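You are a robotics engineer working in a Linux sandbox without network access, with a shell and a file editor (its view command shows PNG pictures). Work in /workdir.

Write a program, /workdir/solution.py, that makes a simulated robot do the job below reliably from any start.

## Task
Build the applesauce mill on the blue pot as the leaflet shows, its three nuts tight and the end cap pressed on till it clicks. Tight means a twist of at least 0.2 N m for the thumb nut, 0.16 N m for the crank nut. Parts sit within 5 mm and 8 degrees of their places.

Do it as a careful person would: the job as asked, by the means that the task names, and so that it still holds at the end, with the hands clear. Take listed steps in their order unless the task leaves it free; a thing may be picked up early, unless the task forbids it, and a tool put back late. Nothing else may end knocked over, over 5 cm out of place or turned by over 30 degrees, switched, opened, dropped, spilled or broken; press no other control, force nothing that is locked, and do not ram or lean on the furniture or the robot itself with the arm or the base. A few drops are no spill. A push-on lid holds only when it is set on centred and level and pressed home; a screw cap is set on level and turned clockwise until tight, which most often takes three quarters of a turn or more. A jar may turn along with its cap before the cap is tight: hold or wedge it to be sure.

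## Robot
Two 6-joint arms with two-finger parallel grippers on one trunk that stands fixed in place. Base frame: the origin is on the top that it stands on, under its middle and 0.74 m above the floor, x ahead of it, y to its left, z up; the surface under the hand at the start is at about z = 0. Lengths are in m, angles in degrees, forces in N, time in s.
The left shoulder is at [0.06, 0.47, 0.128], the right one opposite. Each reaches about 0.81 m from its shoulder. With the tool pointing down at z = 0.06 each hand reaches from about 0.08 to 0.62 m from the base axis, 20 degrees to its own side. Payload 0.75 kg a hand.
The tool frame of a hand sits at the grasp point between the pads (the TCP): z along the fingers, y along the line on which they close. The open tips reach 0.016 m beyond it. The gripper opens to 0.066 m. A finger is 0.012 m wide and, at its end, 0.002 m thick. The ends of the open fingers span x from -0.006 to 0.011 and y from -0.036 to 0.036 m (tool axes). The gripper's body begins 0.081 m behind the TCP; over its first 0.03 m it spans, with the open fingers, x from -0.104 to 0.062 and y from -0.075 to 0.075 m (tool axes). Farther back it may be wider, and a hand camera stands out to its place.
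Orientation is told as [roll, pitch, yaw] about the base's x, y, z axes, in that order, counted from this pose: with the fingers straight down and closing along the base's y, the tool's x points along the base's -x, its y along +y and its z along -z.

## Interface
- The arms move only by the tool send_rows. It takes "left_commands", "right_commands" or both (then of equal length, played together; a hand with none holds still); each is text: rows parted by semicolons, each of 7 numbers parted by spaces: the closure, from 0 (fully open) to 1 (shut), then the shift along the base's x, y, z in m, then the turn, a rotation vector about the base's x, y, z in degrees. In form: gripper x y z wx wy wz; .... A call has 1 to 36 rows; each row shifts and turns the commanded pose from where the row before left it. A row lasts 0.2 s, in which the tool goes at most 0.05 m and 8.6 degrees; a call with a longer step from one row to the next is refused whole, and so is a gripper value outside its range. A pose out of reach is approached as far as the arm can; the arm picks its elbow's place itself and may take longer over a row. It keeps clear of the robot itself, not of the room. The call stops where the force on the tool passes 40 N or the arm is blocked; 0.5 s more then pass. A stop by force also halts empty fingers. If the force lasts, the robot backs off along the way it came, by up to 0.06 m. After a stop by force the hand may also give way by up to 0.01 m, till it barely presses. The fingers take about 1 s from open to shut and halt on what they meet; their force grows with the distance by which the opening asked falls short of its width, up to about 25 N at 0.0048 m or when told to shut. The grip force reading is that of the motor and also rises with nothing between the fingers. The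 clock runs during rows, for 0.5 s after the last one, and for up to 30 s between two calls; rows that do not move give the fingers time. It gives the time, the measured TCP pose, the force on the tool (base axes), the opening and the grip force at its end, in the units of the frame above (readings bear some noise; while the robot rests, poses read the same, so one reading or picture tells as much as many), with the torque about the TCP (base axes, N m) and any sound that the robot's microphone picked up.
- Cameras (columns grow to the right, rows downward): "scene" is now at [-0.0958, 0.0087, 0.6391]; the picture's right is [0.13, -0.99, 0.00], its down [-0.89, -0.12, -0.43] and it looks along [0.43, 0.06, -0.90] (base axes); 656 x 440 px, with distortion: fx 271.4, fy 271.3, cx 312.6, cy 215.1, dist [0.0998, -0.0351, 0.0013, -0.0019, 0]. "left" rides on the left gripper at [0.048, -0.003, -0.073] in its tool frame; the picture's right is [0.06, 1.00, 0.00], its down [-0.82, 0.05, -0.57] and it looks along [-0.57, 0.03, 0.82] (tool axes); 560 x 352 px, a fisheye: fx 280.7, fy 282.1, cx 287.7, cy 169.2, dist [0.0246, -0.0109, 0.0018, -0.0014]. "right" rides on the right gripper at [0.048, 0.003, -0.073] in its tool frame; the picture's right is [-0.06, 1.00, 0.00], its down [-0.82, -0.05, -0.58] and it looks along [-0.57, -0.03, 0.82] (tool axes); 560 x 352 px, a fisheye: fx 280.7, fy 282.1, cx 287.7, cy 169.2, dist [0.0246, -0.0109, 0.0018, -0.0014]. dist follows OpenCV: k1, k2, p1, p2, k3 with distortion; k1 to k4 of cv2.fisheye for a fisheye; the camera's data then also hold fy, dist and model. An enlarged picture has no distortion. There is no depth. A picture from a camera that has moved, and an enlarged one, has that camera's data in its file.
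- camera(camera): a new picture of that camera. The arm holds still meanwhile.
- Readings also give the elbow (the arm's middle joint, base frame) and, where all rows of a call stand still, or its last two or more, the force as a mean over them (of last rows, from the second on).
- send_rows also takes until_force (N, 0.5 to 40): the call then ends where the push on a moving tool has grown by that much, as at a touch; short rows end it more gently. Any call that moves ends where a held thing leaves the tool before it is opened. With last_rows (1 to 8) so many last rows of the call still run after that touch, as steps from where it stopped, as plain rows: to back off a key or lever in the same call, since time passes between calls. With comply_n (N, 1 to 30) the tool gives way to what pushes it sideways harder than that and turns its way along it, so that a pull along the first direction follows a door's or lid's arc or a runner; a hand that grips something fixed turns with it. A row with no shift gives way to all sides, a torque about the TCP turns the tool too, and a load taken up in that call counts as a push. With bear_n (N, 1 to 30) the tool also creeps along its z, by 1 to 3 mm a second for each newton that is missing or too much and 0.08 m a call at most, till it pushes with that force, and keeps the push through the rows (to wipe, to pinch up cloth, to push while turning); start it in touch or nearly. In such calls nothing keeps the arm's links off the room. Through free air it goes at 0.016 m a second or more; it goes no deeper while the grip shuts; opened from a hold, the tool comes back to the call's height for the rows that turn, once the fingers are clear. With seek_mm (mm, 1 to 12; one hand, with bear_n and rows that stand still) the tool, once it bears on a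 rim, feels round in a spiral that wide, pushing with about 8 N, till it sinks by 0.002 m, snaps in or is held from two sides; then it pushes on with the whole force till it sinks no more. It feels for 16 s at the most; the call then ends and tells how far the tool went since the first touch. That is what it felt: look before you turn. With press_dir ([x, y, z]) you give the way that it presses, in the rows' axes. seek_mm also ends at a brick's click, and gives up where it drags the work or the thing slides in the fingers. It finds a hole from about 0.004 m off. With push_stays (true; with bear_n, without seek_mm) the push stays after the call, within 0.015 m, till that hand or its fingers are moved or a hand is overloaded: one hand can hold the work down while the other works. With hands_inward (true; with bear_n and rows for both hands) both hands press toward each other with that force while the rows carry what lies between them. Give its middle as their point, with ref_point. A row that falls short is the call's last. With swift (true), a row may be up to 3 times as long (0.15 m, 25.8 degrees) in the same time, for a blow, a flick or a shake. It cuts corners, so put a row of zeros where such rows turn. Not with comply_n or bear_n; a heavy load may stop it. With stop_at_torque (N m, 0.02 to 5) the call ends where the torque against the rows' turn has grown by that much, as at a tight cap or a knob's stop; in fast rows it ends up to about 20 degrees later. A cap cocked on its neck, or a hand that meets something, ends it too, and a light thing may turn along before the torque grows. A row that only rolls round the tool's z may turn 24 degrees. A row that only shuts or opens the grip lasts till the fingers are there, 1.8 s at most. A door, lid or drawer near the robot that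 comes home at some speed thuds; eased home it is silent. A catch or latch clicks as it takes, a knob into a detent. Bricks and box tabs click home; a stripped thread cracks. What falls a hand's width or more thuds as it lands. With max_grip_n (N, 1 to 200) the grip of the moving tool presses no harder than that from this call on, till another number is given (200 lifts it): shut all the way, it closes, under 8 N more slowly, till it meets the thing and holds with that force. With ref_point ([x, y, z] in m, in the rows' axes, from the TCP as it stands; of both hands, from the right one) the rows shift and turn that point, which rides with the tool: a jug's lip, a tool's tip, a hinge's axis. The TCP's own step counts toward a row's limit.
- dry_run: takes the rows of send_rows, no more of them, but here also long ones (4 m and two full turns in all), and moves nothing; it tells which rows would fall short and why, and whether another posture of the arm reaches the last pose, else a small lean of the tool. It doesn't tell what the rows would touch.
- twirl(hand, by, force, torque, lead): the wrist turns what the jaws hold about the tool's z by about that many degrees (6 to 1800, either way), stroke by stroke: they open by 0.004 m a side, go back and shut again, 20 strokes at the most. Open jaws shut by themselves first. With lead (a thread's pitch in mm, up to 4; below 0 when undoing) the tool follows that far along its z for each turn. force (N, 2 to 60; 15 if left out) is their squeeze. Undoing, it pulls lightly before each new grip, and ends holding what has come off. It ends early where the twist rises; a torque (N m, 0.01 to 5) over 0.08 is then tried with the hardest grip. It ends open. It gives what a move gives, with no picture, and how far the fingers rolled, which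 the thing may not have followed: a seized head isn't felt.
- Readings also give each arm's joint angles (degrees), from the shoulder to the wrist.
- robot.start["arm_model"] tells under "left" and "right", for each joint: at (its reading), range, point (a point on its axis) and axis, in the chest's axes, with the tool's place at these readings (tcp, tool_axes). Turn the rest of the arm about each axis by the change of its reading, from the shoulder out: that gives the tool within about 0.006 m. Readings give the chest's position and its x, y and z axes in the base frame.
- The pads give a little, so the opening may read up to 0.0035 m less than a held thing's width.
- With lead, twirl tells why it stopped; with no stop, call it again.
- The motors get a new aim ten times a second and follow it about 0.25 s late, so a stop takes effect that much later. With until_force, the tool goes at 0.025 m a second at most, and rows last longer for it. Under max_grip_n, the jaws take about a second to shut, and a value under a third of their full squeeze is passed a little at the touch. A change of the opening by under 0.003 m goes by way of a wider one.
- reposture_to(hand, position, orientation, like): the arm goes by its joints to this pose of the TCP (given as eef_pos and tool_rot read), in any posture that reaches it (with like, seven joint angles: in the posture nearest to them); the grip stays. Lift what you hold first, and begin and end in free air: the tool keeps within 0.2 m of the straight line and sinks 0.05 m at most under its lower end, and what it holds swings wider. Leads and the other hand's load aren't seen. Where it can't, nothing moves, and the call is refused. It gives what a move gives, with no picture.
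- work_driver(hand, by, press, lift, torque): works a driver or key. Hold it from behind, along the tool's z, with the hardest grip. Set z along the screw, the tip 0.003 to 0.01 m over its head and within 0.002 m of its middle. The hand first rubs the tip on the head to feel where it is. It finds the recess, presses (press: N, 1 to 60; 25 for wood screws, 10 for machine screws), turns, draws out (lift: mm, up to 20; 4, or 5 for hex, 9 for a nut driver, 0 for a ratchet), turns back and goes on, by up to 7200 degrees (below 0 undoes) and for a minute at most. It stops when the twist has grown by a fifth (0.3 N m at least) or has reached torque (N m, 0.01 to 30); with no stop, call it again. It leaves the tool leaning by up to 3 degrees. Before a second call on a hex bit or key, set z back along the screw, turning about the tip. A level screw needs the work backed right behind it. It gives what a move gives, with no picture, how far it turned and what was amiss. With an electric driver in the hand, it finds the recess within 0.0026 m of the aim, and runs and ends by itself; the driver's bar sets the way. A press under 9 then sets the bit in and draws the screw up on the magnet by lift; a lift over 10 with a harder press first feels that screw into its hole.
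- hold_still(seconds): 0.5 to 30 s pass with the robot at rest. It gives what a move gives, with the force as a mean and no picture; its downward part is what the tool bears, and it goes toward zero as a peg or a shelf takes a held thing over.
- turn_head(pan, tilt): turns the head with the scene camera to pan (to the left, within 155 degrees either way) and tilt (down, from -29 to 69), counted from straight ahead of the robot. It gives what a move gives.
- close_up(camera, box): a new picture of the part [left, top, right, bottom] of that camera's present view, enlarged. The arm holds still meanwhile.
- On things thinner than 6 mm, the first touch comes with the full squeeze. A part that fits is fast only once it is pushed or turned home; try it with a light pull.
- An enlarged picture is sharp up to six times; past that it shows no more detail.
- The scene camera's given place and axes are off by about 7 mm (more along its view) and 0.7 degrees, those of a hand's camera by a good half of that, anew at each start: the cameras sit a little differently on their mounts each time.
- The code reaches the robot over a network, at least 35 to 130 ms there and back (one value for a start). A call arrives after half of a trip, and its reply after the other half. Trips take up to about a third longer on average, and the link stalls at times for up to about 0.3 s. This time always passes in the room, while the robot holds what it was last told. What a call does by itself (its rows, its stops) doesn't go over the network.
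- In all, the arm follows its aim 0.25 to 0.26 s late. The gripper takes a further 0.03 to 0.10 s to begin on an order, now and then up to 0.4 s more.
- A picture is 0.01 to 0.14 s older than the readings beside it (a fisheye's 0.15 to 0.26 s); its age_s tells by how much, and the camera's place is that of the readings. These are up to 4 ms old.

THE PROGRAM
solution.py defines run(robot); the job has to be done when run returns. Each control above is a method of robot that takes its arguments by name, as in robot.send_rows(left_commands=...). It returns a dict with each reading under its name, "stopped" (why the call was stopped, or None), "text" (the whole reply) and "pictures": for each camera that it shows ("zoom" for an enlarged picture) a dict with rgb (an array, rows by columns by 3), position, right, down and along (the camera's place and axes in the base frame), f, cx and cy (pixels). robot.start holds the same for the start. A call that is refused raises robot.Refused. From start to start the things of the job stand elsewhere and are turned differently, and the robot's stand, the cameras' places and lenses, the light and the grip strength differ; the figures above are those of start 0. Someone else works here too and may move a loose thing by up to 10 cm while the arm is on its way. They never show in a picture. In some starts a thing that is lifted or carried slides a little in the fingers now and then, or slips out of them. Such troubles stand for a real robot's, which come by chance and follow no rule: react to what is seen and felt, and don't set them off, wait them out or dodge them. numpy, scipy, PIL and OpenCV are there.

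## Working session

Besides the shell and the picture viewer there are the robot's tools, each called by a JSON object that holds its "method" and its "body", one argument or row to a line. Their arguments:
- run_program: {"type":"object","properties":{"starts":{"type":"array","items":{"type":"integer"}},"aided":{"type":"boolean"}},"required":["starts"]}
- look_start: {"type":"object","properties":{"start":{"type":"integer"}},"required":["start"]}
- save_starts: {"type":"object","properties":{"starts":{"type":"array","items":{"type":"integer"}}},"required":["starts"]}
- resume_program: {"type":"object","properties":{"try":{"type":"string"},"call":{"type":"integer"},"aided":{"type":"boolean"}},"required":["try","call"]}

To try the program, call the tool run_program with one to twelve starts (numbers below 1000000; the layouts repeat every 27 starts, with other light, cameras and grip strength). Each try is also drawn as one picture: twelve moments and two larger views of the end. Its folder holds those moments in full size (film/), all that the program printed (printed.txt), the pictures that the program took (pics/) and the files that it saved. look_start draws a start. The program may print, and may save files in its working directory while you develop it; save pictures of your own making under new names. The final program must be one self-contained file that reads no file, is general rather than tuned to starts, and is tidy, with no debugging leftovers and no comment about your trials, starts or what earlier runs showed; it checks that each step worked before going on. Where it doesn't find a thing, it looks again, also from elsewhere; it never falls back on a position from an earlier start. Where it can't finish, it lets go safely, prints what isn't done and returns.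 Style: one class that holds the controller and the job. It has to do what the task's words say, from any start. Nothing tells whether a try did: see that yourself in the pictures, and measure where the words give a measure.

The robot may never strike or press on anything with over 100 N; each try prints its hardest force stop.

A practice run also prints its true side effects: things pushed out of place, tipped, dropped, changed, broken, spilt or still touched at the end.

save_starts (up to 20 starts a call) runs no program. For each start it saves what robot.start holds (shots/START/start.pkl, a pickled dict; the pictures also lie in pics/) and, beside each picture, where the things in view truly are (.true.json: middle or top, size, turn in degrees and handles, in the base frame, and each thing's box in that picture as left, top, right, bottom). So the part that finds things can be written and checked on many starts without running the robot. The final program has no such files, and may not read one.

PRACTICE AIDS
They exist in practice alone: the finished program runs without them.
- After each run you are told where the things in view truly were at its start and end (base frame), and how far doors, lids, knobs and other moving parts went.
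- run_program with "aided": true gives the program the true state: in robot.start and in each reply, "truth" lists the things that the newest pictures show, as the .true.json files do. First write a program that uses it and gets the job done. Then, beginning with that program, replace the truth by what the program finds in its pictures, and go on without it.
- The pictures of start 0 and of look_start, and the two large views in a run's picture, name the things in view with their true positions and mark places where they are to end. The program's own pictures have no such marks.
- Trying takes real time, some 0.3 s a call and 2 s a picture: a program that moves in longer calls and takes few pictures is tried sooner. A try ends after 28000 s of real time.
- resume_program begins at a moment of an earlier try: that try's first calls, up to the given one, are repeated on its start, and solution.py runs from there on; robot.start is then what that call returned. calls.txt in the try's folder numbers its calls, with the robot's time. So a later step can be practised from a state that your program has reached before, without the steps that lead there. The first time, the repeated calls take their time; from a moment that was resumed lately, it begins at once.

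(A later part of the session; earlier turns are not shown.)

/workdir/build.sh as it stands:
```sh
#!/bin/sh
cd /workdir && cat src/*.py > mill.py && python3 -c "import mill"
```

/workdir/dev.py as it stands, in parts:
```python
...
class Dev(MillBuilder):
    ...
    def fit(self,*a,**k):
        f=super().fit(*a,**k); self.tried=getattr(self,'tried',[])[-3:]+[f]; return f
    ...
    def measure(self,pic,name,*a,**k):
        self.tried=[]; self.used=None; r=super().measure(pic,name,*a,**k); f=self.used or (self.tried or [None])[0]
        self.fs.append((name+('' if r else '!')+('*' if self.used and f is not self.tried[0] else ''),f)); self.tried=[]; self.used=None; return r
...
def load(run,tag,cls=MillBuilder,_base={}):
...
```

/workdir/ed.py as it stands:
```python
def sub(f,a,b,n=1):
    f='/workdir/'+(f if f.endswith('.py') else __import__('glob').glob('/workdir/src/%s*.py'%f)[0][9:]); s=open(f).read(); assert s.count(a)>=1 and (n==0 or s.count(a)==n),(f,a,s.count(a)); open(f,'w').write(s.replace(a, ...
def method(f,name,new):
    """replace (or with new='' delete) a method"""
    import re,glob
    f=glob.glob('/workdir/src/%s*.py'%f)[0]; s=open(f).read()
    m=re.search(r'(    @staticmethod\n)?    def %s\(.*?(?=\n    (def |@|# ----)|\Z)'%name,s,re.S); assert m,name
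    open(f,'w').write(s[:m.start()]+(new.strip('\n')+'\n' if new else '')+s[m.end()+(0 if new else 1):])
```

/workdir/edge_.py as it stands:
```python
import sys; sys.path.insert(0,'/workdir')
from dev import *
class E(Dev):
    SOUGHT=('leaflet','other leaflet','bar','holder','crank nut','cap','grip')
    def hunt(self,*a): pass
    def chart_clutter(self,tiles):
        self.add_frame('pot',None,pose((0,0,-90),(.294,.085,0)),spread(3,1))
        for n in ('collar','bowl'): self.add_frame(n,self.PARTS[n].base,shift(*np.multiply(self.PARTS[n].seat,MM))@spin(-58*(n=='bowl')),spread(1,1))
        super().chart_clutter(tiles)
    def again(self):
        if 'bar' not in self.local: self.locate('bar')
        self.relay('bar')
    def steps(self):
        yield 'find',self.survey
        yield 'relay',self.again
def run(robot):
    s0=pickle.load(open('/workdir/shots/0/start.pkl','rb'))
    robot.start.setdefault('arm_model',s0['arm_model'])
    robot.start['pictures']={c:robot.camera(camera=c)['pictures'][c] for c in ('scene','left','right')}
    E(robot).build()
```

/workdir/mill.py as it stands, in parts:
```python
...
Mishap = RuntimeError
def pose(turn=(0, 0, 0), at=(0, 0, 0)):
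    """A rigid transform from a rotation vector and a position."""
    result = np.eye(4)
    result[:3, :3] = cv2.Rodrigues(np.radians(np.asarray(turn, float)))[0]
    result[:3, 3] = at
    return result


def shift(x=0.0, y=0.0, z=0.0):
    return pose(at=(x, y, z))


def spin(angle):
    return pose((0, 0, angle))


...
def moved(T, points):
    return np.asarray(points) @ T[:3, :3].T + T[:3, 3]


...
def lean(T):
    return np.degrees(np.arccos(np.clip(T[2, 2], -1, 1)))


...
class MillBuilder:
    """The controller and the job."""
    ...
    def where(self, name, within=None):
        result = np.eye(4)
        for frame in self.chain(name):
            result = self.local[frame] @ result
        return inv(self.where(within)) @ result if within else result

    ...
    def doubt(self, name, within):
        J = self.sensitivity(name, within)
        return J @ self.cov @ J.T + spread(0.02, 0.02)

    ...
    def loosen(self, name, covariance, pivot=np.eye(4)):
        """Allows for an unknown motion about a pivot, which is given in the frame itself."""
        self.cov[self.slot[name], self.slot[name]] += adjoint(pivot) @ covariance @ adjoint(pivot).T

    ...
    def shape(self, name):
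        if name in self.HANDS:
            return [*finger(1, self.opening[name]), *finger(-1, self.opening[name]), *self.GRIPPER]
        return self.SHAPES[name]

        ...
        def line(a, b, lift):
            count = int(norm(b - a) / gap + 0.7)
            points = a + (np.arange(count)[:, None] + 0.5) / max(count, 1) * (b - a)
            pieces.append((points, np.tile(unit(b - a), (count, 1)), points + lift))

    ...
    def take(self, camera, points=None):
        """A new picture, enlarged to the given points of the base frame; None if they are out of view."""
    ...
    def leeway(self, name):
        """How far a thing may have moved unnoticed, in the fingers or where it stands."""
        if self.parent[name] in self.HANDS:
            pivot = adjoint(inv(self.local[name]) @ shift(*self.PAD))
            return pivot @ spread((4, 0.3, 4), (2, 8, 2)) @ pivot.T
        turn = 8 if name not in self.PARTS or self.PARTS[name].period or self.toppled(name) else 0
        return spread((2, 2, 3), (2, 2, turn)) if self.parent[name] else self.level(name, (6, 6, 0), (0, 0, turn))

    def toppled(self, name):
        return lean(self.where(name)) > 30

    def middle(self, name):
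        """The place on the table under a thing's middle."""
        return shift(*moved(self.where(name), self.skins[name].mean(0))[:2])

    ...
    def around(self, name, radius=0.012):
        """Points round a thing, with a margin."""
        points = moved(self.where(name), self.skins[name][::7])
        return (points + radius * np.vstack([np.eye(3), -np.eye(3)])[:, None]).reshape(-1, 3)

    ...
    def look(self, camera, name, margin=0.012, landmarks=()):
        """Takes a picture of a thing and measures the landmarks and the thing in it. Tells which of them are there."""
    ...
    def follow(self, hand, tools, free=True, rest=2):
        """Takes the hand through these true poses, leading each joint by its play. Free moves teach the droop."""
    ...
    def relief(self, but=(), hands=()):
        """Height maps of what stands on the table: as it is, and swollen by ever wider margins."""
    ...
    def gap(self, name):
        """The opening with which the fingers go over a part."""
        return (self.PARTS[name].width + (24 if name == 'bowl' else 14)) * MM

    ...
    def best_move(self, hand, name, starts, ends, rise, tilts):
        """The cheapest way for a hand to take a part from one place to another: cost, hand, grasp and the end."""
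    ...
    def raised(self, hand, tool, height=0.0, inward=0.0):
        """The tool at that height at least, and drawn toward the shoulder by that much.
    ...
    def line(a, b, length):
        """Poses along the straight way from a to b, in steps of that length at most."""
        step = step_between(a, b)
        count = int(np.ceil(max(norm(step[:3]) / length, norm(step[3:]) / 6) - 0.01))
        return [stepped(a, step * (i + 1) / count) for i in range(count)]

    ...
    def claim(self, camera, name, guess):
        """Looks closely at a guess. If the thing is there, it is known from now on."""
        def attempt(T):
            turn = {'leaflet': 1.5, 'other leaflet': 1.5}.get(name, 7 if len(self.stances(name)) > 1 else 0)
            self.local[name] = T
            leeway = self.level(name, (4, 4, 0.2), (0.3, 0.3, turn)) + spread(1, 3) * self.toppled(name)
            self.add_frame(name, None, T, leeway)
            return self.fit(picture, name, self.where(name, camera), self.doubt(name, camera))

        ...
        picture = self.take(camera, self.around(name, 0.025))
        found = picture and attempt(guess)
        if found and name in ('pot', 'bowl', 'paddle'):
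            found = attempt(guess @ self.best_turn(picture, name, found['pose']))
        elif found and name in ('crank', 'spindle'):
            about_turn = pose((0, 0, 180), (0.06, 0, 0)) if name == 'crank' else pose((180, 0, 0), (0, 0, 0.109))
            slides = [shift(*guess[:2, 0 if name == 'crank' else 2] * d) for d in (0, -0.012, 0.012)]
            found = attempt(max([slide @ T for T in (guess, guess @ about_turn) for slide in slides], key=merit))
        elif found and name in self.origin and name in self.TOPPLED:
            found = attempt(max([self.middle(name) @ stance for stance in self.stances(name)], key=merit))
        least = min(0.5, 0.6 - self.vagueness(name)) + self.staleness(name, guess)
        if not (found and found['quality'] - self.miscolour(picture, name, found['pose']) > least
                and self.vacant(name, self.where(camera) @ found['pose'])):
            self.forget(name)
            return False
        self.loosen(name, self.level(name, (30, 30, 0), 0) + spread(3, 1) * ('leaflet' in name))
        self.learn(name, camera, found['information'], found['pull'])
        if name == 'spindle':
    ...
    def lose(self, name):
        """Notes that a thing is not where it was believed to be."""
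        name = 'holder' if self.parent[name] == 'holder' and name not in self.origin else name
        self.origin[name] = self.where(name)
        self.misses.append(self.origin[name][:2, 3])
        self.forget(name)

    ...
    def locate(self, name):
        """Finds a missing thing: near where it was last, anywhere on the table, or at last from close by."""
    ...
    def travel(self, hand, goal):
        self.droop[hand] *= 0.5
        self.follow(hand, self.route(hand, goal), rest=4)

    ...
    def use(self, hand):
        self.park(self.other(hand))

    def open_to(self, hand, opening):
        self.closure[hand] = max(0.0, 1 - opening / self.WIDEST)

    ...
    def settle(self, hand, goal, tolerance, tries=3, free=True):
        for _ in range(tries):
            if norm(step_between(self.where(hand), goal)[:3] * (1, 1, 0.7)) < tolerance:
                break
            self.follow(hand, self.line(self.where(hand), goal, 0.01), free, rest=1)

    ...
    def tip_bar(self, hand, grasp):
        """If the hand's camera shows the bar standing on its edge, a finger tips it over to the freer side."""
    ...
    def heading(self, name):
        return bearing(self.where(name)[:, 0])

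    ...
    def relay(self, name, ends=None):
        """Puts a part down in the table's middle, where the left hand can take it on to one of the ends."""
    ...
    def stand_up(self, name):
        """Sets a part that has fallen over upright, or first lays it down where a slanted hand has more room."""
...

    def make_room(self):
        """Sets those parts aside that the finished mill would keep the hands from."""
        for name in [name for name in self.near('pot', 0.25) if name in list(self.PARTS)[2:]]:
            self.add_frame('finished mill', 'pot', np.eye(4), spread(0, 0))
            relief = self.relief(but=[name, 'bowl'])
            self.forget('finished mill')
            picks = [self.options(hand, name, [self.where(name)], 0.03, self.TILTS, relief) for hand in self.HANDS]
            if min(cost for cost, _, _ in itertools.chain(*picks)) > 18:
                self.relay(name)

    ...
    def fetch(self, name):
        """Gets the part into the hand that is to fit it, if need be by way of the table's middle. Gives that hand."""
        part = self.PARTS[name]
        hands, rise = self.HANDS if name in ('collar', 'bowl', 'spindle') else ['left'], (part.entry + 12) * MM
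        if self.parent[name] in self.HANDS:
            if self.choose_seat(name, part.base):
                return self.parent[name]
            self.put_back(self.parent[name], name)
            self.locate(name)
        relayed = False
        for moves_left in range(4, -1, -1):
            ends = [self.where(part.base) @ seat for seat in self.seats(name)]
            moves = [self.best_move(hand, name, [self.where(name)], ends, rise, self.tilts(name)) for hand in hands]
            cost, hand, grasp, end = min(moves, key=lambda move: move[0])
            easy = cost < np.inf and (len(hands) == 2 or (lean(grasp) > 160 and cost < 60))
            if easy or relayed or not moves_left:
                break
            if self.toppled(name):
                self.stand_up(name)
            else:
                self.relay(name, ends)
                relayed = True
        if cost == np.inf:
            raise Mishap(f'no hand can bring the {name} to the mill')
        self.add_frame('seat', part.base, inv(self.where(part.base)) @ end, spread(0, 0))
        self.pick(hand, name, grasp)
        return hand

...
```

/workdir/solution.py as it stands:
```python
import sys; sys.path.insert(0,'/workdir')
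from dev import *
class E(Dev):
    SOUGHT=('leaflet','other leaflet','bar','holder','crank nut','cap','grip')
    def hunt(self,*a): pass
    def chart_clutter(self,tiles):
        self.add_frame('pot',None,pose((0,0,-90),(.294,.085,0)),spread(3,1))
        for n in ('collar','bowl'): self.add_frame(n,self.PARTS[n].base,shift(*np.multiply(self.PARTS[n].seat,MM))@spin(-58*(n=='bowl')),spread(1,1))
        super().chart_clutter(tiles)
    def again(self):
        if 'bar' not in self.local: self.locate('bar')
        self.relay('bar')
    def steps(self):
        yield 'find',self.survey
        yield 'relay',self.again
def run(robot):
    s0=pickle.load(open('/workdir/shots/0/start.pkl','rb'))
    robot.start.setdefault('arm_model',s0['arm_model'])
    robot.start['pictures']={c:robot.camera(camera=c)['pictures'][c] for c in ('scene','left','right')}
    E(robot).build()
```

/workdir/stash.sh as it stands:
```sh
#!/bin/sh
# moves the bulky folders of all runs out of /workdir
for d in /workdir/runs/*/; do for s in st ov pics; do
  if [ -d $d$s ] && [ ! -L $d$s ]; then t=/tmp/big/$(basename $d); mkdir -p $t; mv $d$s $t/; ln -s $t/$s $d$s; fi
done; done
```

```bash
cd /workdir; grep -v "TEXT reposture" runs/053_start409/log.txt | grep -i "bar\|MISHAP\|setback" | cut -c1-170 | head -40; python - <<'EOF'
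import glob,cv2,numpy as np
L=[l.split() for l in open('runs/053_start409/log.txt') if ' PIC ' in l and 'bar' in l and 'right' in l]
ims=[]
for l in L[:8]:
    im=cv2.imread('runs/053_start409/ov/%04d.jpg'%int(l[3])); s=min(400/im.shape[1],400/im.shape[0]); im=cv2.resize(im,None,fx=s,fy=s,interpolation=cv2.INTER_AREA)
    t=np.zeros((400,400,3),np.uint8); t[:im.shape[0],:im.shape[1]]=im; ims.append(t)
while len(ims)%4: ims.append(ims[0]*0)
cv2.imwrite('v/a.jpg',np.vstack([np.hstack(ims[i:i+4]) for i in range(0,len(ims),4)]))
EOF
```

```text
16 519 CLAIM bar [ 0.44 -0.16] True q0.53 c0.00
16 519  PIC 16 scene bar q0.53 s1.0 n451
20 519 PICK bar right tilt 0
23 537 REFIND bar [-0.  0. -0.] 3.0s
23 537  PIC 23 right bar* q0.54 s1.7 n478
25 542 REFIND bar [ 0. -0. -0.] 1.5s
25 542  PIC 25 right bar! q0.29 s1.7 n428
26 542  PIC 26 right bar! q0.31 s2.3 n262
26 542 MISHAP RuntimeError('the bar is not where it was')
26 542 SAVE mishap 26 wall 44
    self.relay('bar')
    raise Mishap(f'the {name} is not where it was')
RuntimeError: the bar is not where it was
50 560 CLAIM bar [ 0.44 -0.17] True q0.52 c0.00
50 560  PIC 50 scene bar q0.52 s0.6 n452
50 560 PICK bar right tilt 5
52 570 REFIND bar [-0.  0.  0.] 1.4s
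52 570  PIC 52 right bar! q0.37 s2.6 n349
53 570  PIC 53 right bar! q0.41 s2.5 n218
54 570 REFIND bar [-12.   0.   0.] 1.8s
58 578 MOVED bar [0.429, -0.171, 0.016] [0.442, -0.166, 0.017] 74
58 581  PIC 54 right bar q0.91 s3.8 n526
58 581 MISHAP RuntimeError('the bar is not where it was')
58 581 SAVE mishap 58 wall 88
    self.relay('bar')
    raise Mishap(f'the {name} is not where it was')
RuntimeError: the bar is not where it was
61 584 MOVED bar [0.442, -0.166, 0.017] [0.454, -0.161, 0.006] 3
81 593 CLAIM bar [ 0.46 -0.17] True q0.96 c0.00
81 593  PIC 81 scene bar q0.96 s4.2 n449
81 593 PICK bar right tilt 5
83 603  PIC 83 right crank nut q0.80 s4.5 n111; bar q0.89 s3.9 n488
85 605  PIC 85 right bar q0.81 s1.1 n419
92 613  PIC 92 right bar q0.89 s2.6 n402
92 613 HELD bar [ 1.86 -0.01 -0.38  0.4   0.45  0.21] 0.0312
94 619  PIC 94 right bar q0.90 s0.6 n399
```

View /workdir/v/a.jpg

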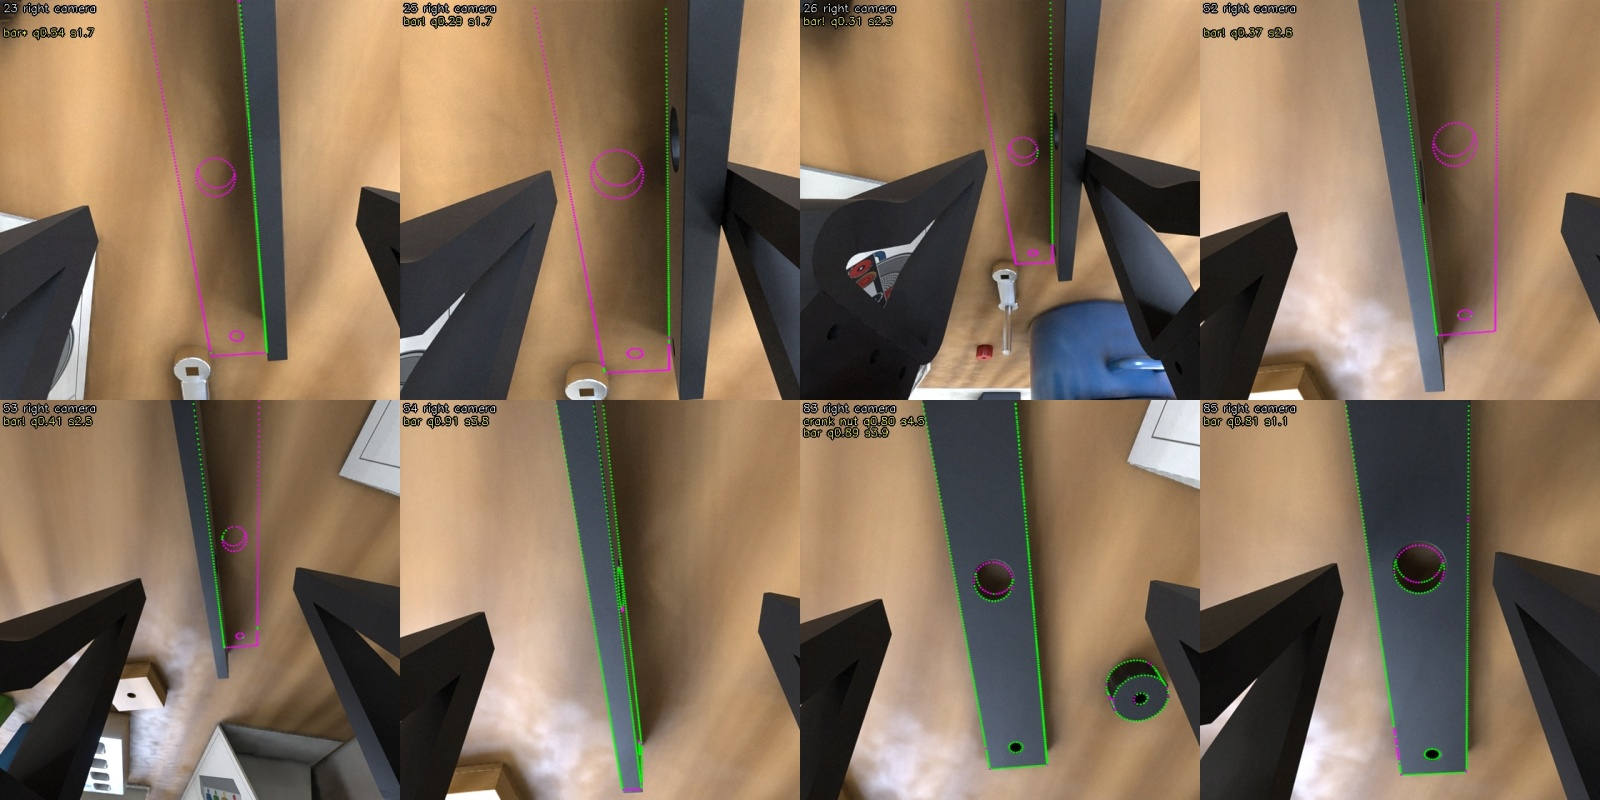

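```bash
cd /workdir; rm -rf src; cp -r src_051 src; cat > e13.py <<'EOF'
from ed import *
sub('50',"""        elif found and name in self.origin and name in self.TOPPLED:
""","""        elif found and name == 'bar' and name in self.grasp and found['quality'] < 0.75:
            slides = itertools.product((-0.012, 0, 0.012), np.arange(-0.035, 0.046, 0.008))
            found = attempt(max([guess, *[guess @ pose((90, 0, 0), (x, y, 0.016)) for x, y in slides]], key=merit))
        elif found and name in self.origin and name in self.TOPPLED:
""")
sub('60',"""    def make_room(self):
""",'''    def tip_bar(self):
        """Tips the bar over with a finger, to the freer side, when it has come to stand on its edge."""
        def flat(aside=0.0, height=0.0):
            return self.middle('bar') @ spin(self.heading('bar')) @ shift(0, aside, height)

        def strain(aside):
            return self.strain(hand, flat(aside) @ grasp, self.gap('bar'), 0.04, self.relief(but=['bar']),
                               moved(inv(grasp), self.skins['bar'][::5]))

        moves = [self.best_move(hand, 'bar', [flat()], [flat()], 0.06, self.TILTS) for hand in self.HANDS]
        cost, hand, grasp, _ = min(moves, key=lambda move: move[0])
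        if cost == np.inf:
            raise Mishap('no hand can lay the bar flat')
        self.use(hand)
        self.open_to(hand, 0.036)
        self.travel(hand, self.raised(hand, flat(0, 0.07) @ grasp))
        if self.look(hand + ' camera', 'bar', 0.04)['bar']:
            for height in (0.04, 0.022):
                self.settle(hand, flat(0, height) @ grasp, 0.001, 2)
            goal = flat(min((0.04, -0.04), key=strain), 0.022) @ grasp
            self.follow(hand, self.line(self.where(hand), goal, 0.003), False)
        self.lose('bar')
        self.locate('bar')

    def make_room(self):
''')
sub('60',"""            if self.toppled(name):
                self.stand_up(name)
""","""            if self.toppled(name) and name == 'bar':
                self.tip_bar()
            elif self.toppled(name):
                self.stand_up(name)
""")
sub('edge_.py',"""        if 'bar' not in self.local: self.locate('bar')
        self.relay('bar')
""","""        if 'bar' not in self.grasp:
            self.grasp['bar']=np.eye(4); self.local['bar']=pose((0,0,-90),(.413,-.168,.06)); self.parent['bar']=None; self.lose('bar'); raise Mishap('as if it had slipped out')
        if 'bar' not in self.local: self.locate('bar')
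        self.fetch('bar')
""")
EOF
python e13.py; ./build.sh; awk 'length>120' mill.py; cp edge_.py solution.py
```

```text
(no output)
```

{"method": "resume_program", "body": {
  "try": "051_start409",
  "call": 356,
  "aided": true
}}

```text
start 409: the program ran to its end; ended at 659 s after 114 calls; force stops 0; side effects: mill bridge is still touched; picture: runs/054_start409/film.png
truly, at the start (base frame, m): enamel pot middle [0.294, 0.085, 0.04], turned -90.0 degrees; pot collar middle [0.275, -0.144, 0.009], turned -85.0 degrees; mill bowl middle [0.393, 0.345, 0.051], turned -90.0 degrees; sieve disc middle [0.229, 0.301, 0.011], turned 153.0 degrees; spindle middle [0.382, -0.337, 0.06], turned -66.0 degrees; sweep paddle middle [0.27, -0.323, 0.02], turned -8.0 degrees; spring middle [0.514, -0.321, 0.012], turned 120.0 degrees; thrust washer middle [0.25, 0.451, 0.004], turned -41.0 degrees; bridge bar middle [0.413, -0.168, 0.005], turned -90.0 degrees; bearing bush middle [0.026, 0.285, 0.009], turned 13.0 degrees; crank middle [0.421, -0.003, 0.025], turned 105.0 degrees; wooden grip middle [0.03, -0.128, 0.016], turned 145.0 degrees; thumb nut middle [0.122, 0.02, 0.007], turned 129.0 degrees; thumb nut middle [0.415, 0.198, 0.007], turned 109.0 degrees; crank nut middle [0.534, -0.196, 0.008], turned -43.0 degrees; end cap middle [0.127, -0.161, 0.008], turned -127.0 degrees
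truly, at the end (base frame, m): enamel pot middle [0.294, 0.085, 0.04], turned -90.0 degrees; pot collar middle [0.294, 0.084, 0.083], turned -128.0 degrees; mill bowl middle [0.293, 0.085, 0.125], turned -148.0 degrees; sieve disc middle [0.293, 0.087, 0.089], turned 141.0 degrees; spindle middle [0.292, 0.085, 0.139], turned -28.0 degrees; sweep paddle middle [0.292, 0.086, 0.102], turned -28.0 degrees; spring middle [0.293, 0.086, 0.134], turned -126.0 degrees; thrust washer middle [0.292, 0.084, 0.149], turned -93.0 degrees; bridge bar middle [0.252, 0.569, 0.241], turned -151.0 degrees; bearing bush middle [0.026, 0.285, 0.009], turned 13.0 degrees; crank middle [0.421, -0.003, 0.025], turned 105.0 degrees; wooden grip middle [0.03, -0.128, 0.016], turned 145.0 degrees; thumb nut middle [0.122, 0.02, 0.007], turned 129.0 degrees; thumb nut middle [0.415, 0.198, 0.007], turned 109.0 degrees; crank nut middle [0.534, -0.196, 0.008], turned -43.0 degrees; end cap middle [0.127, -0.161, 0.008], turned -127.0 degrees
The mill is built.
```

```bash
cd /workdir; grep -v "TEXT reposture" runs/054_start409/log.txt | grep -i "bar\|MISHAP\|setback\|TEXT" | cut -c1-170 | head -32; diff mill_051.py mill.py
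```

```text
16 519 CLAIM bar [ 0.44 -0.16] True q0.54 c0.01
16 519  PIC 16 scene bar q0.54 s1.0 n451
20 519 MISHAP RuntimeError('as if it had slipped out')
20 519 SAVE mishap 20 wall 26
    self.grasp['bar']=np.eye(4); self.local['bar']=pose((0,0,-90),(.413,-.168,.06)); self.parent['bar']=None; self.lose('bar'); raise Mishap('as if it had slipped out')
41 532 CLAIM bar [ 0.44 -0.17] True q0.97 c0.01
41 532  PIC 41 scene bar q0.97 s5.4 n402
43 543 REFIND bar [-100.    0.   -0.] 2.4s
43 543  PIC 43 right bar q0.84 s3.3 n330
48 551 MOVED bar [0.429, -0.171, 0.016] [0.415, -0.176, 0.016] 90
58 562 CLAIM bar [ 0.44 -0.24] True q0.67 c0.03
58 562  PIC 58 scene bar q0.67 s4.9 n399
60 571  PIC 60 right bar q0.90 s4.0 n400
65 576 MOVED bar [0.416, -0.176, 0.016] [0.437, -0.172, 0.005] 0
75 587 CLAIM bar [ 0.44 -0.17] True q0.95 c0.00
75 587  PIC 75 scene bar q0.95 s1.8 n453
75 587 PICK bar right tilt 5
77 595 REFIND bar [-50.   0.  -0.] 1.2s
77 595  PIC 77 right bar q0.87 s5.4 n394
79 598 REFIND bar [ 0. -0. -0.] 1.4s
79 598  PIC 79 right bar q0.88 s3.8 n457
87 608  PIC 87 right bar q0.90 s3.2 n426
87 608 HELD bar [ 0.    0.05  0.1   0.04  0.22 -0.2 ] 0.0312
89 614 REFIND bar [ 0.  0. -0.] 1.2s
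89 614  PIC 89 right bar* q0.91 s1.0 n422
94 622 PICK bar left tilt 0
98 638  PIC 98 left  bar q0.87 s3.0 n338
100 641  PIC 100 left  bar q0.81 s4.1 n430
108 649  PIC 108 left  bar q0.84 s1.9 n407
108 649 HELD bar [-0.12  0.26  0.92 -2.28  1.21  0.04] 0.0312
1146a1147,1149
>         elif found and name == 'bar' and name in self.grasp and found['quality'] < 0.75:
>             slides = itertools.product((-0.012, 0, 0.012), np.arange(-0.035, 0.046, 0.008))
>             found = attempt(max([guess, *[guess @ pose((90, 0, 0), (x, y, 0.016)) for x, y in slides]], key=merit))
1717a1721,1744
>     def tip_bar(self):
>         """Tips the bar over with a finger, to the freer side, when it has come to stand on its edge."""
>         def flat(aside=0.0, height=0.0):
>             return self.middle('bar') @ spin(self.heading('bar')) @ shift(0, aside, height)
> 
>         def strain(aside):
>             return self.strain(hand, flat(aside) @ grasp, self.gap('bar'), 0.04, self.relief(but=['bar']),
>                                moved(inv(grasp), self.skins['bar'][::5]))
> 
>         moves = [self.best_move(hand, 'bar', [flat()], [flat()], 0.06, self.TILTS) for hand in self.HANDS]
>         cost, hand, grasp, _ = min(moves, key=lambda move: move[0])
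>         if cost == np.inf:
>             raise Mishap('no hand can lay the bar flat')
>         self.use(hand)
>         self.open_to(hand, 0.036)
>         self.travel(hand, self.raised(hand, flat(0, 0.07) @ grasp))
>         if self.look(hand + ' camera', 'bar', 0.04)['bar']:
>             for height in (0.04, 0.022):
>                 self.settle(hand, flat(0, height) @ grasp, 0.001, 2)
>             goal = flat(min((0.04, -0.04), key=strain), 0.022) @ grasp
>             self.follow(hand, self.line(self.where(hand), goal, 0.003), False)
>         self.lose('bar')
>         self.locate('bar')
> 
1749c1776,1778
<             if self.toppled(name):
---
>             if self.toppled(name) and name == 'bar':
>                 self.tip_bar()
>             elif self.toppled(name):
```

```bash
cd /workdir; python - <<'EOF'
import glob,cv2,numpy as np
ims=[]
for n in (41,43,58,60,75,77,79,87):
    im=cv2.imread('runs/054_start409/ov/%04d.jpg'%n); s=min(400/im.shape[1],400/im.shape[0]); im=cv2.resize(im,None,fx=s,fy=s,interpolation=cv2.INTER_AREA)
    t=np.zeros((400,400,3),np.uint8); t[:im.shape[0],:im.shape[1]]=im; ims.append(t)
cv2.imwrite('v/a.jpg',np.vstack([np.hstack(ims[i:i+4]) for i in range(0,len(ims),4)]))
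EOF
awk '$1>=41 && $1<=79' runs/054_start409/log.txt | grep -v SAVE | cut -c1-200 | head -40; python - <<'EOF'
from dev import *
for p in (43,60):
  for k in (0,.03,.3):
    m=load('054_start409',p); pic=m.pic; b=m.where('bar')[:3,3]*1e3
    m.loosen('bar',k*m.leeway('bar')); m.fs=[]
    r=m.measure(pic,'bar',roomy=True); f=m.fit(pic,'bar',m.where('bar',pic['camera']),m.doubt('bar',pic['camera']))
    print(p,k,r,b,m.where('bar')[:3,3]*1e3,'%.2f'%f['quality'])
EOF
```

```text
41 532 CLAIM bar [ 0.44 -0.17] True q0.97 c0.01
41 532  PIC 41 scene bar q0.97 s5.4 n402
42 543   mv r 23 err [-0.8  1.5  1. ] lead [ 0.   1.1  0.4 -0.  -0.2  0.1] F [-0.8, -1.3, 4.1] op 0.036
43 543 REFIND bar [-100.    0.   -0.] 2.4s
43 543  PIC 43 right bar q0.84 s3.3 n330
44 548   mv r 7 err [-0.1  0.3 -3.3] lead [-0.1 -1.   0.4 -0.  -0.1 -0.1] F [9.6, 11.4, -3.1] op 0.036
45 549   mv r 1 err [-0.2  0.1 -2.8] lead [-0.  -1.   0.4 -0.1 -0.1  0.1] F [4.1, 4.2, -4.7] op 0.036
46 550   mv r 2 err [-0.6  0.   5.3] lead [-0.   1.  -0.2 -0.1  0.1  0.1] F [0.6, 0.7, 4.0] op 0.036
47 551   mv r 1 err [-0.9 -1.3 -1.1] lead [-0.1  1.  -0.4  0.   0.2 -0. ] F [-6.3, -6.7, 2.1] op 0.036
48 551 MOVED bar [0.429, -0.171, 0.016] [0.415, -0.176, 0.016] 90
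48 555   mv r 13 err [ 1.4  0.1 -3.6] lead [ 0.2 -1.6  0.7  0.3 -0.   0.3] F [8.4, 9.5, -4.5] op 0.036
49 561   mv r 22 err [ 1.3  0.3 -1.2] lead [-0.2 -0.6  0.4  0.1  0.1 -0.1] F [8.6, -3.9, 3.9] op 0.036
51 562  PIC 51 scene 
52 562  PIC 52 scene 
53 562  PIC 53 scene 
54 562  PIC 54 scene 
55 562  PIC 55 scene 
56 562  PIC 56 scene 
57 562  PIC 57 scene 
58 562 CLAIM bar [ 0.44 -0.24] True q0.67 c0.03
58 562  PIC 58 scene bar q0.67 s4.9 n399
59 571   mv r 21 err [0.3 0.1 1.5] lead [ 0.2  1.   0.4 -0.  -0.1  0.1] F [0.3, -0.3, 2.7] op 0.036
60 571  PIC 60 right bar q0.90 s4.0 n400
61 573   mv r 4 err [ 1.7 -0.3 -0.5] lead [ 0.2  1.1 -0.2 -0.1  0.1  0.1] F [-8.2, -8.5, 0.9] op 0.036
62 574   mv r 1 err [ 0.  -0.  -2.3] lead [0.  0.7 0.2 0.1 0.1 0. ] F [-2.3, -3.2, 0.3] op 0.036
63 575   mv r 2 err [-1.3 -0.5  0.4] lead [-0.2  1.1 -0.2  0.1  0.1 -0.1] F [2.0, 2.4, 4.1] op 0.036
64 576   mv r 1 err [-1.5 -0.7 -3.1] lead [-0.2  0.9 -0.4  0.1  0.2 -0.1] F [-9.7, -11.1, 1.2] op 0.036
65 576 MOVED bar [0.416, -0.176, 0.016] [0.437, -0.172, 0.005] 0
65 580   mv r 14 err [-0.1 -0.  -0.5] lead [-0.2  0.6  0.4 -0.1 -0.6  0. ] F [-12.5, -14.0, 0.4] op 0.036
66 586   mv r 22 err [ 0.7 -1.8 -2.4] lead [-0.2 -0.6  0.2  0.1  0.1  0.1] F [6.5, -2.7, 3.9] op 0.036
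68 587  PIC 68 scene 
69 587  PIC 69 scene 
70 587  PIC 70 scene 
71 587  PIC 71 scene 
72 587  PIC 72 scene 
73 587  PIC 73 scene 
74 587  PIC 74 scene 
75 587 CLAIM bar [ 0.44 -0.17] True q0.95 c0.00
75 587  PIC 75 scene bar q0.95 s1.8 n453
75 587 PICK bar right tilt 5
43 0 True [ 426.56 -171.14   16.55] [ 427.05 -170.     16.57] 0.91
43 0.03 True [ 426.56 -171.14   16.55] [ 427.07 -168.26   16.54] 0.92
43 0.3 True [ 426.56 -171.14   16.55] [ 427.03 -170.72   16.58] 0.91
60 0 True [ 421.24 -216.83   16.08] [ 425.76 -214.28   15.38] 0.91
60 0.03 True [ 421.24 -216.83   16.08] [ 425.37 -216.05   15.53] 0.89
60 0.3 True [ 421.24 -216.83   16.08] [ 426.75 -211.74   15.95] 0.92
```

View /workdir/v/a.jpg

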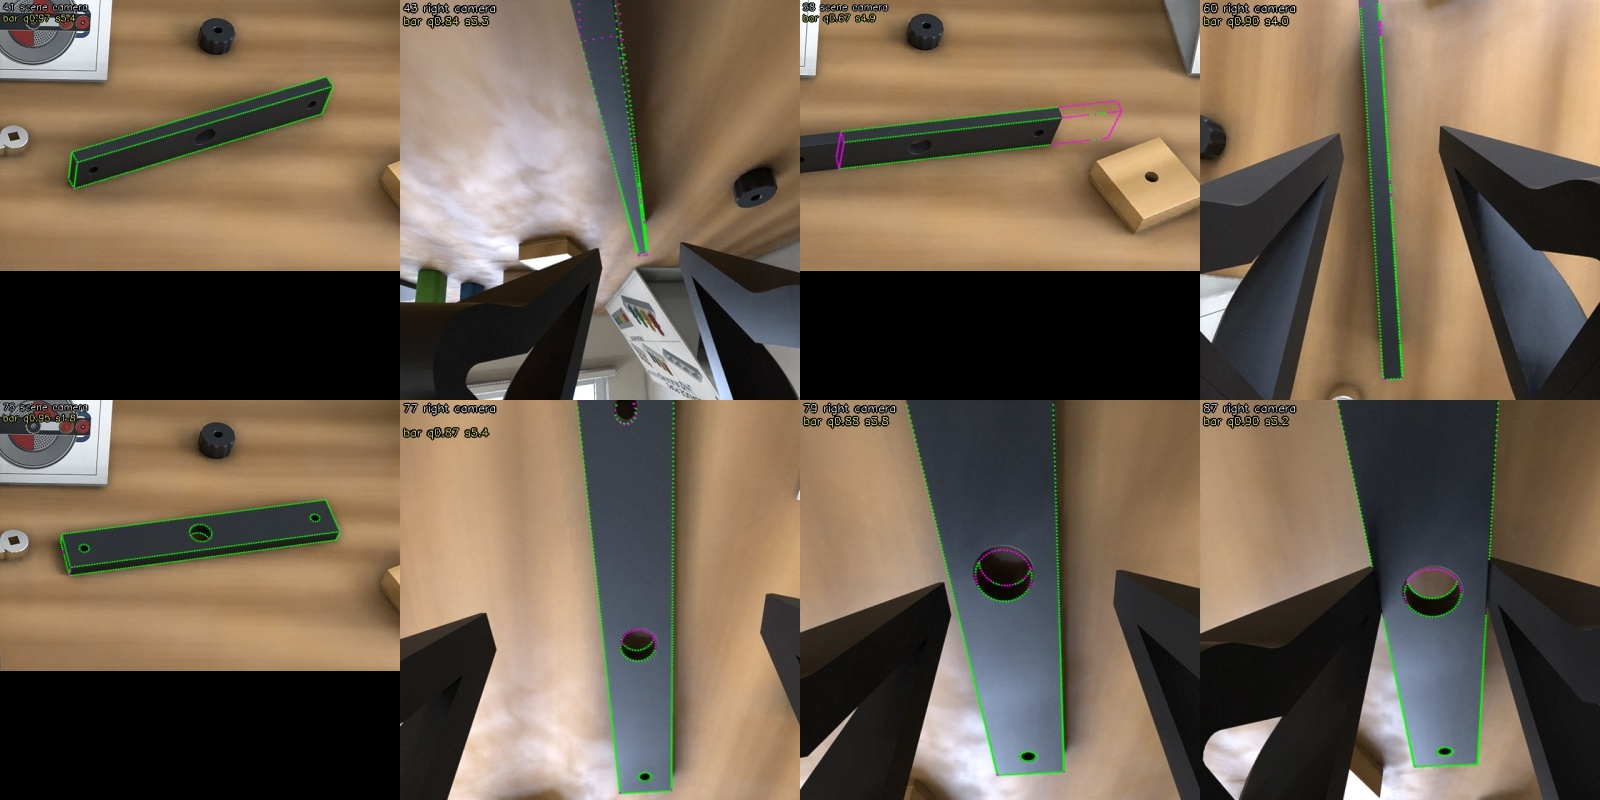

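```bash
cd /workdir; cat > e14.py <<'EOF'
from ed import *
sub('50',"""            slides = itertools.product((-0.012, 0, 0.012), np.arange(-0.035, 0.046, 0.008))
            found = attempt(max([guess, *[guess @ pose((90, 0, 0), (x, y, 0.016)) for x, y in slides]], key=merit))
""","""            on_edge = [guess @ pose((90, 0, 0), (0, y, 0.016)) for y in np.arange(-0.035, 0.046, 0.008)]
            stance = self.where(camera) @ attempt(max([guess, *on_edge], key=merit))['pose']
            found = attempt(max([stance @ shift(x) for x in np.arange(-0.08, 0.081, 0.01)], key=merit))
""")
sub('60',"""        if self.look(hand + ' camera', 'bar', 0.04)['bar']:
            for height""","""        self.loosen('bar', 0.3 * self.leeway('bar'))
        if self.measure(self.take(hand + ' camera', self.around('bar', 0.04)), 'bar', roomy=True):
            for height""")
EOF
python e14.py; ./build.sh; awk 'length>120' mill.py; python - <<'EOF'
from dev import *
for p in (41,58,75):
  for dx in (0,.03):
    m=load('054_start409',p); g=m.local['bar']@shift(dx*(-1 if p==58 else 1)); pic=m.pic; m.fs=[]; m.take=lambda *a,**k:pic; m.first_tiles=m.tiles=[]; t=time.time()
    r=MillBuilder.claim(m,'scene camera','bar',g)
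    print(p,dx,r,r and (m.middle('bar')[:2,3]*1e3,round(lean(m.where('bar'))),round(m.heading('bar'))),'%.1f s'%(time.time()-t))
EOF
```

```text
41 0 True (array([ 431.13, -168.98]), 89, 110) 1.6 s
41 0.03 True (array([ 430.78, -169.06]), 89, 110) 1.6 s
58 0 True (array([ 420.31, -171.36]), 89, 98) 1.4 s
58 0.03 True (array([ 420.59, -171.72]), 89, 98) 1.4 s
75 0 True (array([ 443.68, -166.  ]), 0, 100) 0.2 s
75 0.03 True (array([ 443.84, -165.78]), 1, 100) 1.5 s
```

{"method": "resume_program", "body": {
  "try": "051_start409",
  "call": 356,
  "aided": true
}}

```text
start 409: the program ran to its end; ended at 652 s after 112 calls; force stops 0; side effects: mill bridge is still touched; picture: runs/055_start409/film.png
truly, at the start (base frame, m): enamel pot middle [0.294, 0.085, 0.04], turned -90.0 degrees; pot collar middle [0.275, -0.144, 0.009], turned -85.0 degrees; mill bowl middle [0.393, 0.345, 0.051], turned -90.0 degrees; sieve disc middle [0.229, 0.301, 0.011], turned 153.0 degrees; spindle middle [0.382, -0.337, 0.06], turned -66.0 degrees; sweep paddle middle [0.27, -0.323, 0.02], turned -8.0 degrees; spring middle [0.514, -0.321, 0.012], turned 120.0 degrees; thrust washer middle [0.25, 0.451, 0.004], turned -41.0 degrees; bridge bar middle [0.413, -0.168, 0.005], turned -90.0 degrees; bearing bush middle [0.026, 0.285, 0.009], turned 13.0 degrees; crank middle [0.421, -0.003, 0.025], turned 105.0 degrees; wooden grip middle [0.03, -0.128, 0.016], turned 145.0 degrees; thumb nut middle [0.122, 0.02, 0.007], turned 129.0 degrees; thumb nut middle [0.415, 0.198, 0.007], turned 109.0 degrees; crank nut middle [0.534, -0.196, 0.008], turned -43.0 degrees; end cap middle [0.127, -0.161, 0.008], turned -127.0 degrees
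truly, at the end (base frame, m): enamel pot middle [0.294, 0.085, 0.04], turned -90.0 degrees; pot collar middle [0.294, 0.084, 0.083], turned -128.0 degrees; mill bowl middle [0.293, 0.085, 0.125], turned -148.0 degrees; sieve disc middle [0.293, 0.087, 0.089], turned 141.0 degrees; spindle middle [0.292, 0.085, 0.139], turned -28.0 degrees; sweep paddle middle [0.292, 0.086, 0.102], turned -28.0 degrees; spring middle [0.293, 0.086, 0.134], turned -126.0 degrees; thrust washer middle [0.292, 0.084, 0.149], turned -93.0 degrees; bridge bar middle [0.27, 0.59, 0.256], turned 29.0 degrees; bearing bush middle [0.026, 0.285, 0.009], turned 13.0 degrees; crank middle [0.421, -0.003, 0.025], turned 105.0 degrees; wooden grip middle [0.03, -0.128, 0.016], turned 145.0 degrees; thumb nut middle [0.122, 0.02, 0.007], turned 129.0 degrees; thumb nut middle [0.415, 0.198, 0.007], turned 109.0 degrees; crank nut middle [0.534, -0.196, 0.008], turned -43.0 degrees; end cap middle [0.127, -0.161, 0.008], turned -127.0 degrees
The mill is built.
```

```bash
cd /workdir; grep -v "TEXT reposture" runs/055_start409/log.txt | grep -i "bar\|MISHAP\|setback\|TEXT" | cut -c1-150 | head -32
```

```text
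16 519 CLAIM bar [ 0.44 -0.16] True q0.54 c0.00
16 519  PIC 16 scene bar q0.54 s1.0 n451
20 519 MISHAP RuntimeError('as if it had slipped out')
20 519 SAVE mishap 20 wall 24
    self.grasp['bar']=np.eye(4); self.local['bar']=pose((0,0,-90),(.413,-.168,.06)); self.parent['bar']=None; self.lose('bar'); raise Mishap('as if it
41 532 CLAIM bar [ 0.44 -0.17] True q0.97 c0.01
41 532  PIC 41 scene bar q0.97 s0.4 n402
48 549 MOVED bar [0.429, -0.171, 0.016] [0.405, -0.181, 0.016] 91
50 562  PIC 43 right bar q0.94 s0.8 n277
58 562 CLAIM bar [ 0.42 -0.19] True q0.98 c0.02
58 562  PIC 58 scene bar q0.98 s2.1 n406
65 574 MOVED bar [0.406, -0.18, 0.016] [0.421, -0.173, 0.005] 0
67 584  PIC 60 right bar q0.92 s3.6 n264
75 584 CLAIM bar [ 0.43 -0.19] True q0.96 c0.00
75 584  PIC 75 scene bar q0.96 s4.4 n459
75 584 PICK bar right tilt 5
77 593  PIC 77 right bar q0.85 s2.9 n348
79 595  PIC 79 right bar q0.83 s1.6 n455
86 603  PIC 86 right bar q0.88 s1.3 n434
86 603 HELD bar [ 1.63 -0.01 -0.01  0.06  0.36  0.09] 0.0312
88 608  PIC 88 right bar q0.89 s1.2 n429
93 616 PICK bar left tilt 0
97 632  PIC 97 left  bar q0.86 s1.5 n325
99 634  PIC 99 left  bar q0.88 s1.5 n437
106 642  PIC 106 left  bar q0.92 s0.8 n408
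106 642 HELD bar [-0.65  0.26 -0.05 -0.17 -0.05 -0.13] 0.0312
```

```bash
cd /workdir; python - <<'EOF'
from ed import *
sub('60',"""            for height in (0.04, 0.022):
                self.settle(hand, flat(0, height) @ grasp, 0.001, 2)
            goal = flat(min((0.04, -0.04), key=strain), 0.022) @ grasp
""","""            for height in (0.04, 0.012):
                self.settle(hand, flat(0, height) @ grasp, 0.001, 2)
            # The finger rises with the side that it pushes on, so that the bar tips rather than slides.
            goal = flat(min((0.04, -0.04), key=strain), 0.034) @ grasp
""")
EOF
./build.sh; awk 'length>120' mill.py
```

```text
(no output)
```

{"method": "resume_program", "body": {
  "try": "051_start409",
  "call": 356,
  "aided": true
}}

```text
start 409: the program ran to its end; ended at 639 s after 96 calls; force stops 0; side effects: mill bridge is still touched; picture: runs/056_start409/film.png
truly, at the start (base frame, m): enamel pot middle [0.294, 0.085, 0.04], turned -90.0 degrees; pot collar middle [0.275, -0.144, 0.009], turned -85.0 degrees; mill bowl middle [0.393, 0.345, 0.051], turned -90.0 degrees; sieve disc middle [0.229, 0.301, 0.011], turned 153.0 degrees; spindle middle [0.382, -0.337, 0.06], turned -66.0 degrees; sweep paddle middle [0.27, -0.323, 0.02], turned -8.0 degrees; spring middle [0.514, -0.321, 0.012], turned 120.0 degrees; thrust washer middle [0.25, 0.451, 0.004], turned -41.0 degrees; bridge bar middle [0.413, -0.168, 0.005], turned -90.0 degrees; bearing bush middle [0.026, 0.285, 0.009], turned 13.0 degrees; crank middle [0.421, -0.003, 0.025], turned 105.0 degrees; wooden grip middle [0.03, -0.128, 0.016], turned 145.0 degrees; thumb nut middle [0.122, 0.02, 0.007], turned 129.0 degrees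; thumb nut middle [0.415, 0.198, 0.007], turned 109.0 degrees; crank nut middle [0.534, -0.196, 0.008], turned -43.0 degrees; end cap middle [0.127, -0.161, 0.008], turned -127.0 degrees
truly, at the end (base frame, m): enamel pot middle [0.294, 0.085, 0.04], turned -90.0 degrees; pot collar middle [0.294, 0.084, 0.083], turned -128.0 degrees; mill bowl middle [0.293, 0.085, 0.125], turned -148.0 degrees; sieve disc middle [0.293, 0.087, 0.089], turned 141.0 degrees; spindle middle [0.292, 0.085, 0.139], turned -28.0 degrees; sweep paddle middle [0.292, 0.086, 0.102], turned -28.0 degrees; spring middle [0.293, 0.086, 0.134], turned -126.0 degrees; thrust washer middle [0.292, 0.084, 0.149], turned -93.0 degrees; bridge bar middle [0.269, 0.59, 0.26], turned 31.0 degrees; bearing bush middle [0.026, 0.285, 0.009], turned 13.0 degrees; crank middle [0.421, -0.003, 0.025], turned 105.0 degrees; wooden grip middle [0.03, -0.128, 0.016], turned 145.0 degrees; thumb nut middle [0.122, 0.02, 0.007], turned 129.0 degrees; thumb nut middle [0.415, 0.198, 0.007], turned 109.0 degrees; crank nut middle [0.534, -0.196, 0.008], turned -43.0 degrees; end cap middle [0.127, -0.161, 0.008], turned -127.0 degrees
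The mill is built.
```

```bash
cd /workdir; grep -v "TEXT reposture" runs/056_start409/log.txt | grep -i "bar\|MISHAP\|setback\|TEXT" | cut -c1-150 | sed -n 6,32p; cp mill.py solution.py; cp mill.py mill_057.py; ./stash.sh; diff mill_051.py solution.py; ps aux --sort=-rss | head -3 | cut -c1-150; free -m
```

```text
41 533 CLAIM bar [ 0.44 -0.17] True q0.97 c0.01
41 533  PIC 41 scene bar q0.97 s4.0 n402
48 551 MOVED bar [0.429, -0.171, 0.016] [0.407, -0.18, 0.005] 180
50 564  PIC 43 right bar q0.95 s0.8 n280
58 564 CLAIM bar [ 0.42 -0.19] True q0.97 c0.00
58 564  PIC 58 scene bar q0.97 s4.2 n461
58 564 PICK bar right tilt 5
61 576  PIC 61 right bar q0.87 s2.5 n348
63 579  PIC 63 right bar q0.89 s1.1 n452
70 587  PIC 70 right bar q0.91 s0.5 n425
70 587 HELD bar [-1.58  0.08  0.01  0.07  0.27  0.16] 0.0312
72 595  PIC 72 right bar q0.91 s0.7 n424
77 602 PICK bar left tilt 0
81 618  PIC 81 left  grip q0.84 s1.1 n182; cap q0.94 s1.6 n71; bar q0.85 s2.1 n349
83 621  PIC 83 left  bar q0.85 s1.1 n434
89 627  PIC 89 left  bar q0.87 s0.9 n405
90 629 HELD bar [-1.67  0.04 -0.84 -0.37 -0.43 -0.06] 0.0312
1146a1147,1150
>         elif found and name == 'bar' and name in self.grasp and found['quality'] < 0.75:
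>             on_edge = [guess @ pose((90, 0, 0), (0, y, 0.016)) for y in np.arange(-0.035, 0.046, 0.008)]
>             stance = self.where(camera) @ attempt(max([guess, *on_edge], key=merit))['pose']
>             found = attempt(max([stance @ shift(x) for x in np.arange(-0.08, 0.081, 0.01)], key=merit))
1717a1722,1747
>     def tip_bar(self):
>         """Tips the bar over with a finger, to the freer side, when it has come to stand on its edge."""
>         def flat(aside=0.0, height=0.0):
>             return self.middle('bar') @ spin(self.heading('bar')) @ shift(0, aside, height)
> 
>         def strain(aside):
>             return self.strain(hand, flat(aside) @ grasp, self.gap('bar'), 0.04, self.relief(but=['bar']),
>                                moved(inv(grasp), self.skins['bar'][::5]))
> 
>         moves = [self.best_move(hand, 'bar', [flat()], [flat()], 0.06, self.TILTS) for hand in self.HANDS]
>         cost, hand, grasp, _ = min(moves, key=lambda move: move[0])
>         if cost == np.inf:
>             raise Mishap('no hand can lay the bar flat')
>         self.use(hand)
>         self.open_to(hand, 0.036)
>         self.travel(hand, self.raised(hand, flat(0, 0.07) @ grasp))
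>         self.loosen('bar', 0.3 * self.leeway('bar'))
>         if self.measure(self.take(hand + ' camera', self.around('bar', 0.04)), 'bar', roomy=True):
>             for height in (0.04, 0.012):
>                 self.settle(hand, flat(0, height) @ grasp, 0.001, 2)
>             # The finger rises with the side that it pushes on, so that the bar tips rather than slides.
>             goal = flat(min((0.04, -0.04), key=strain), 0.034) @ grasp
>             self.follow(hand, self.line(self.where(hand), goal, 0.003), False)
>         self.lose('bar')
>         self.locate('bar')
> 
1749c1779,1781
<             if self.toppled(name):
---
>             if self.toppled(name) and name == 'bar':
>                 self.tip_bar()
>             elif self.toppled(name):
USER       PID %CPU %MEM    VSZ   RSS TTY      STAT START   TIME COMMAND
root         1  1.2  0.3  67232 14804 ?        S<Ll Dec23   4:28 /process_api --firecracker-init --addr 0.0.0.0:2024 --max-ws-buffer-size 32768 --bloc
               total        used        free      shared  buff/cache   available
Mem:            3984         435        3267          13         577        3548
Swap:              0           0           0
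```

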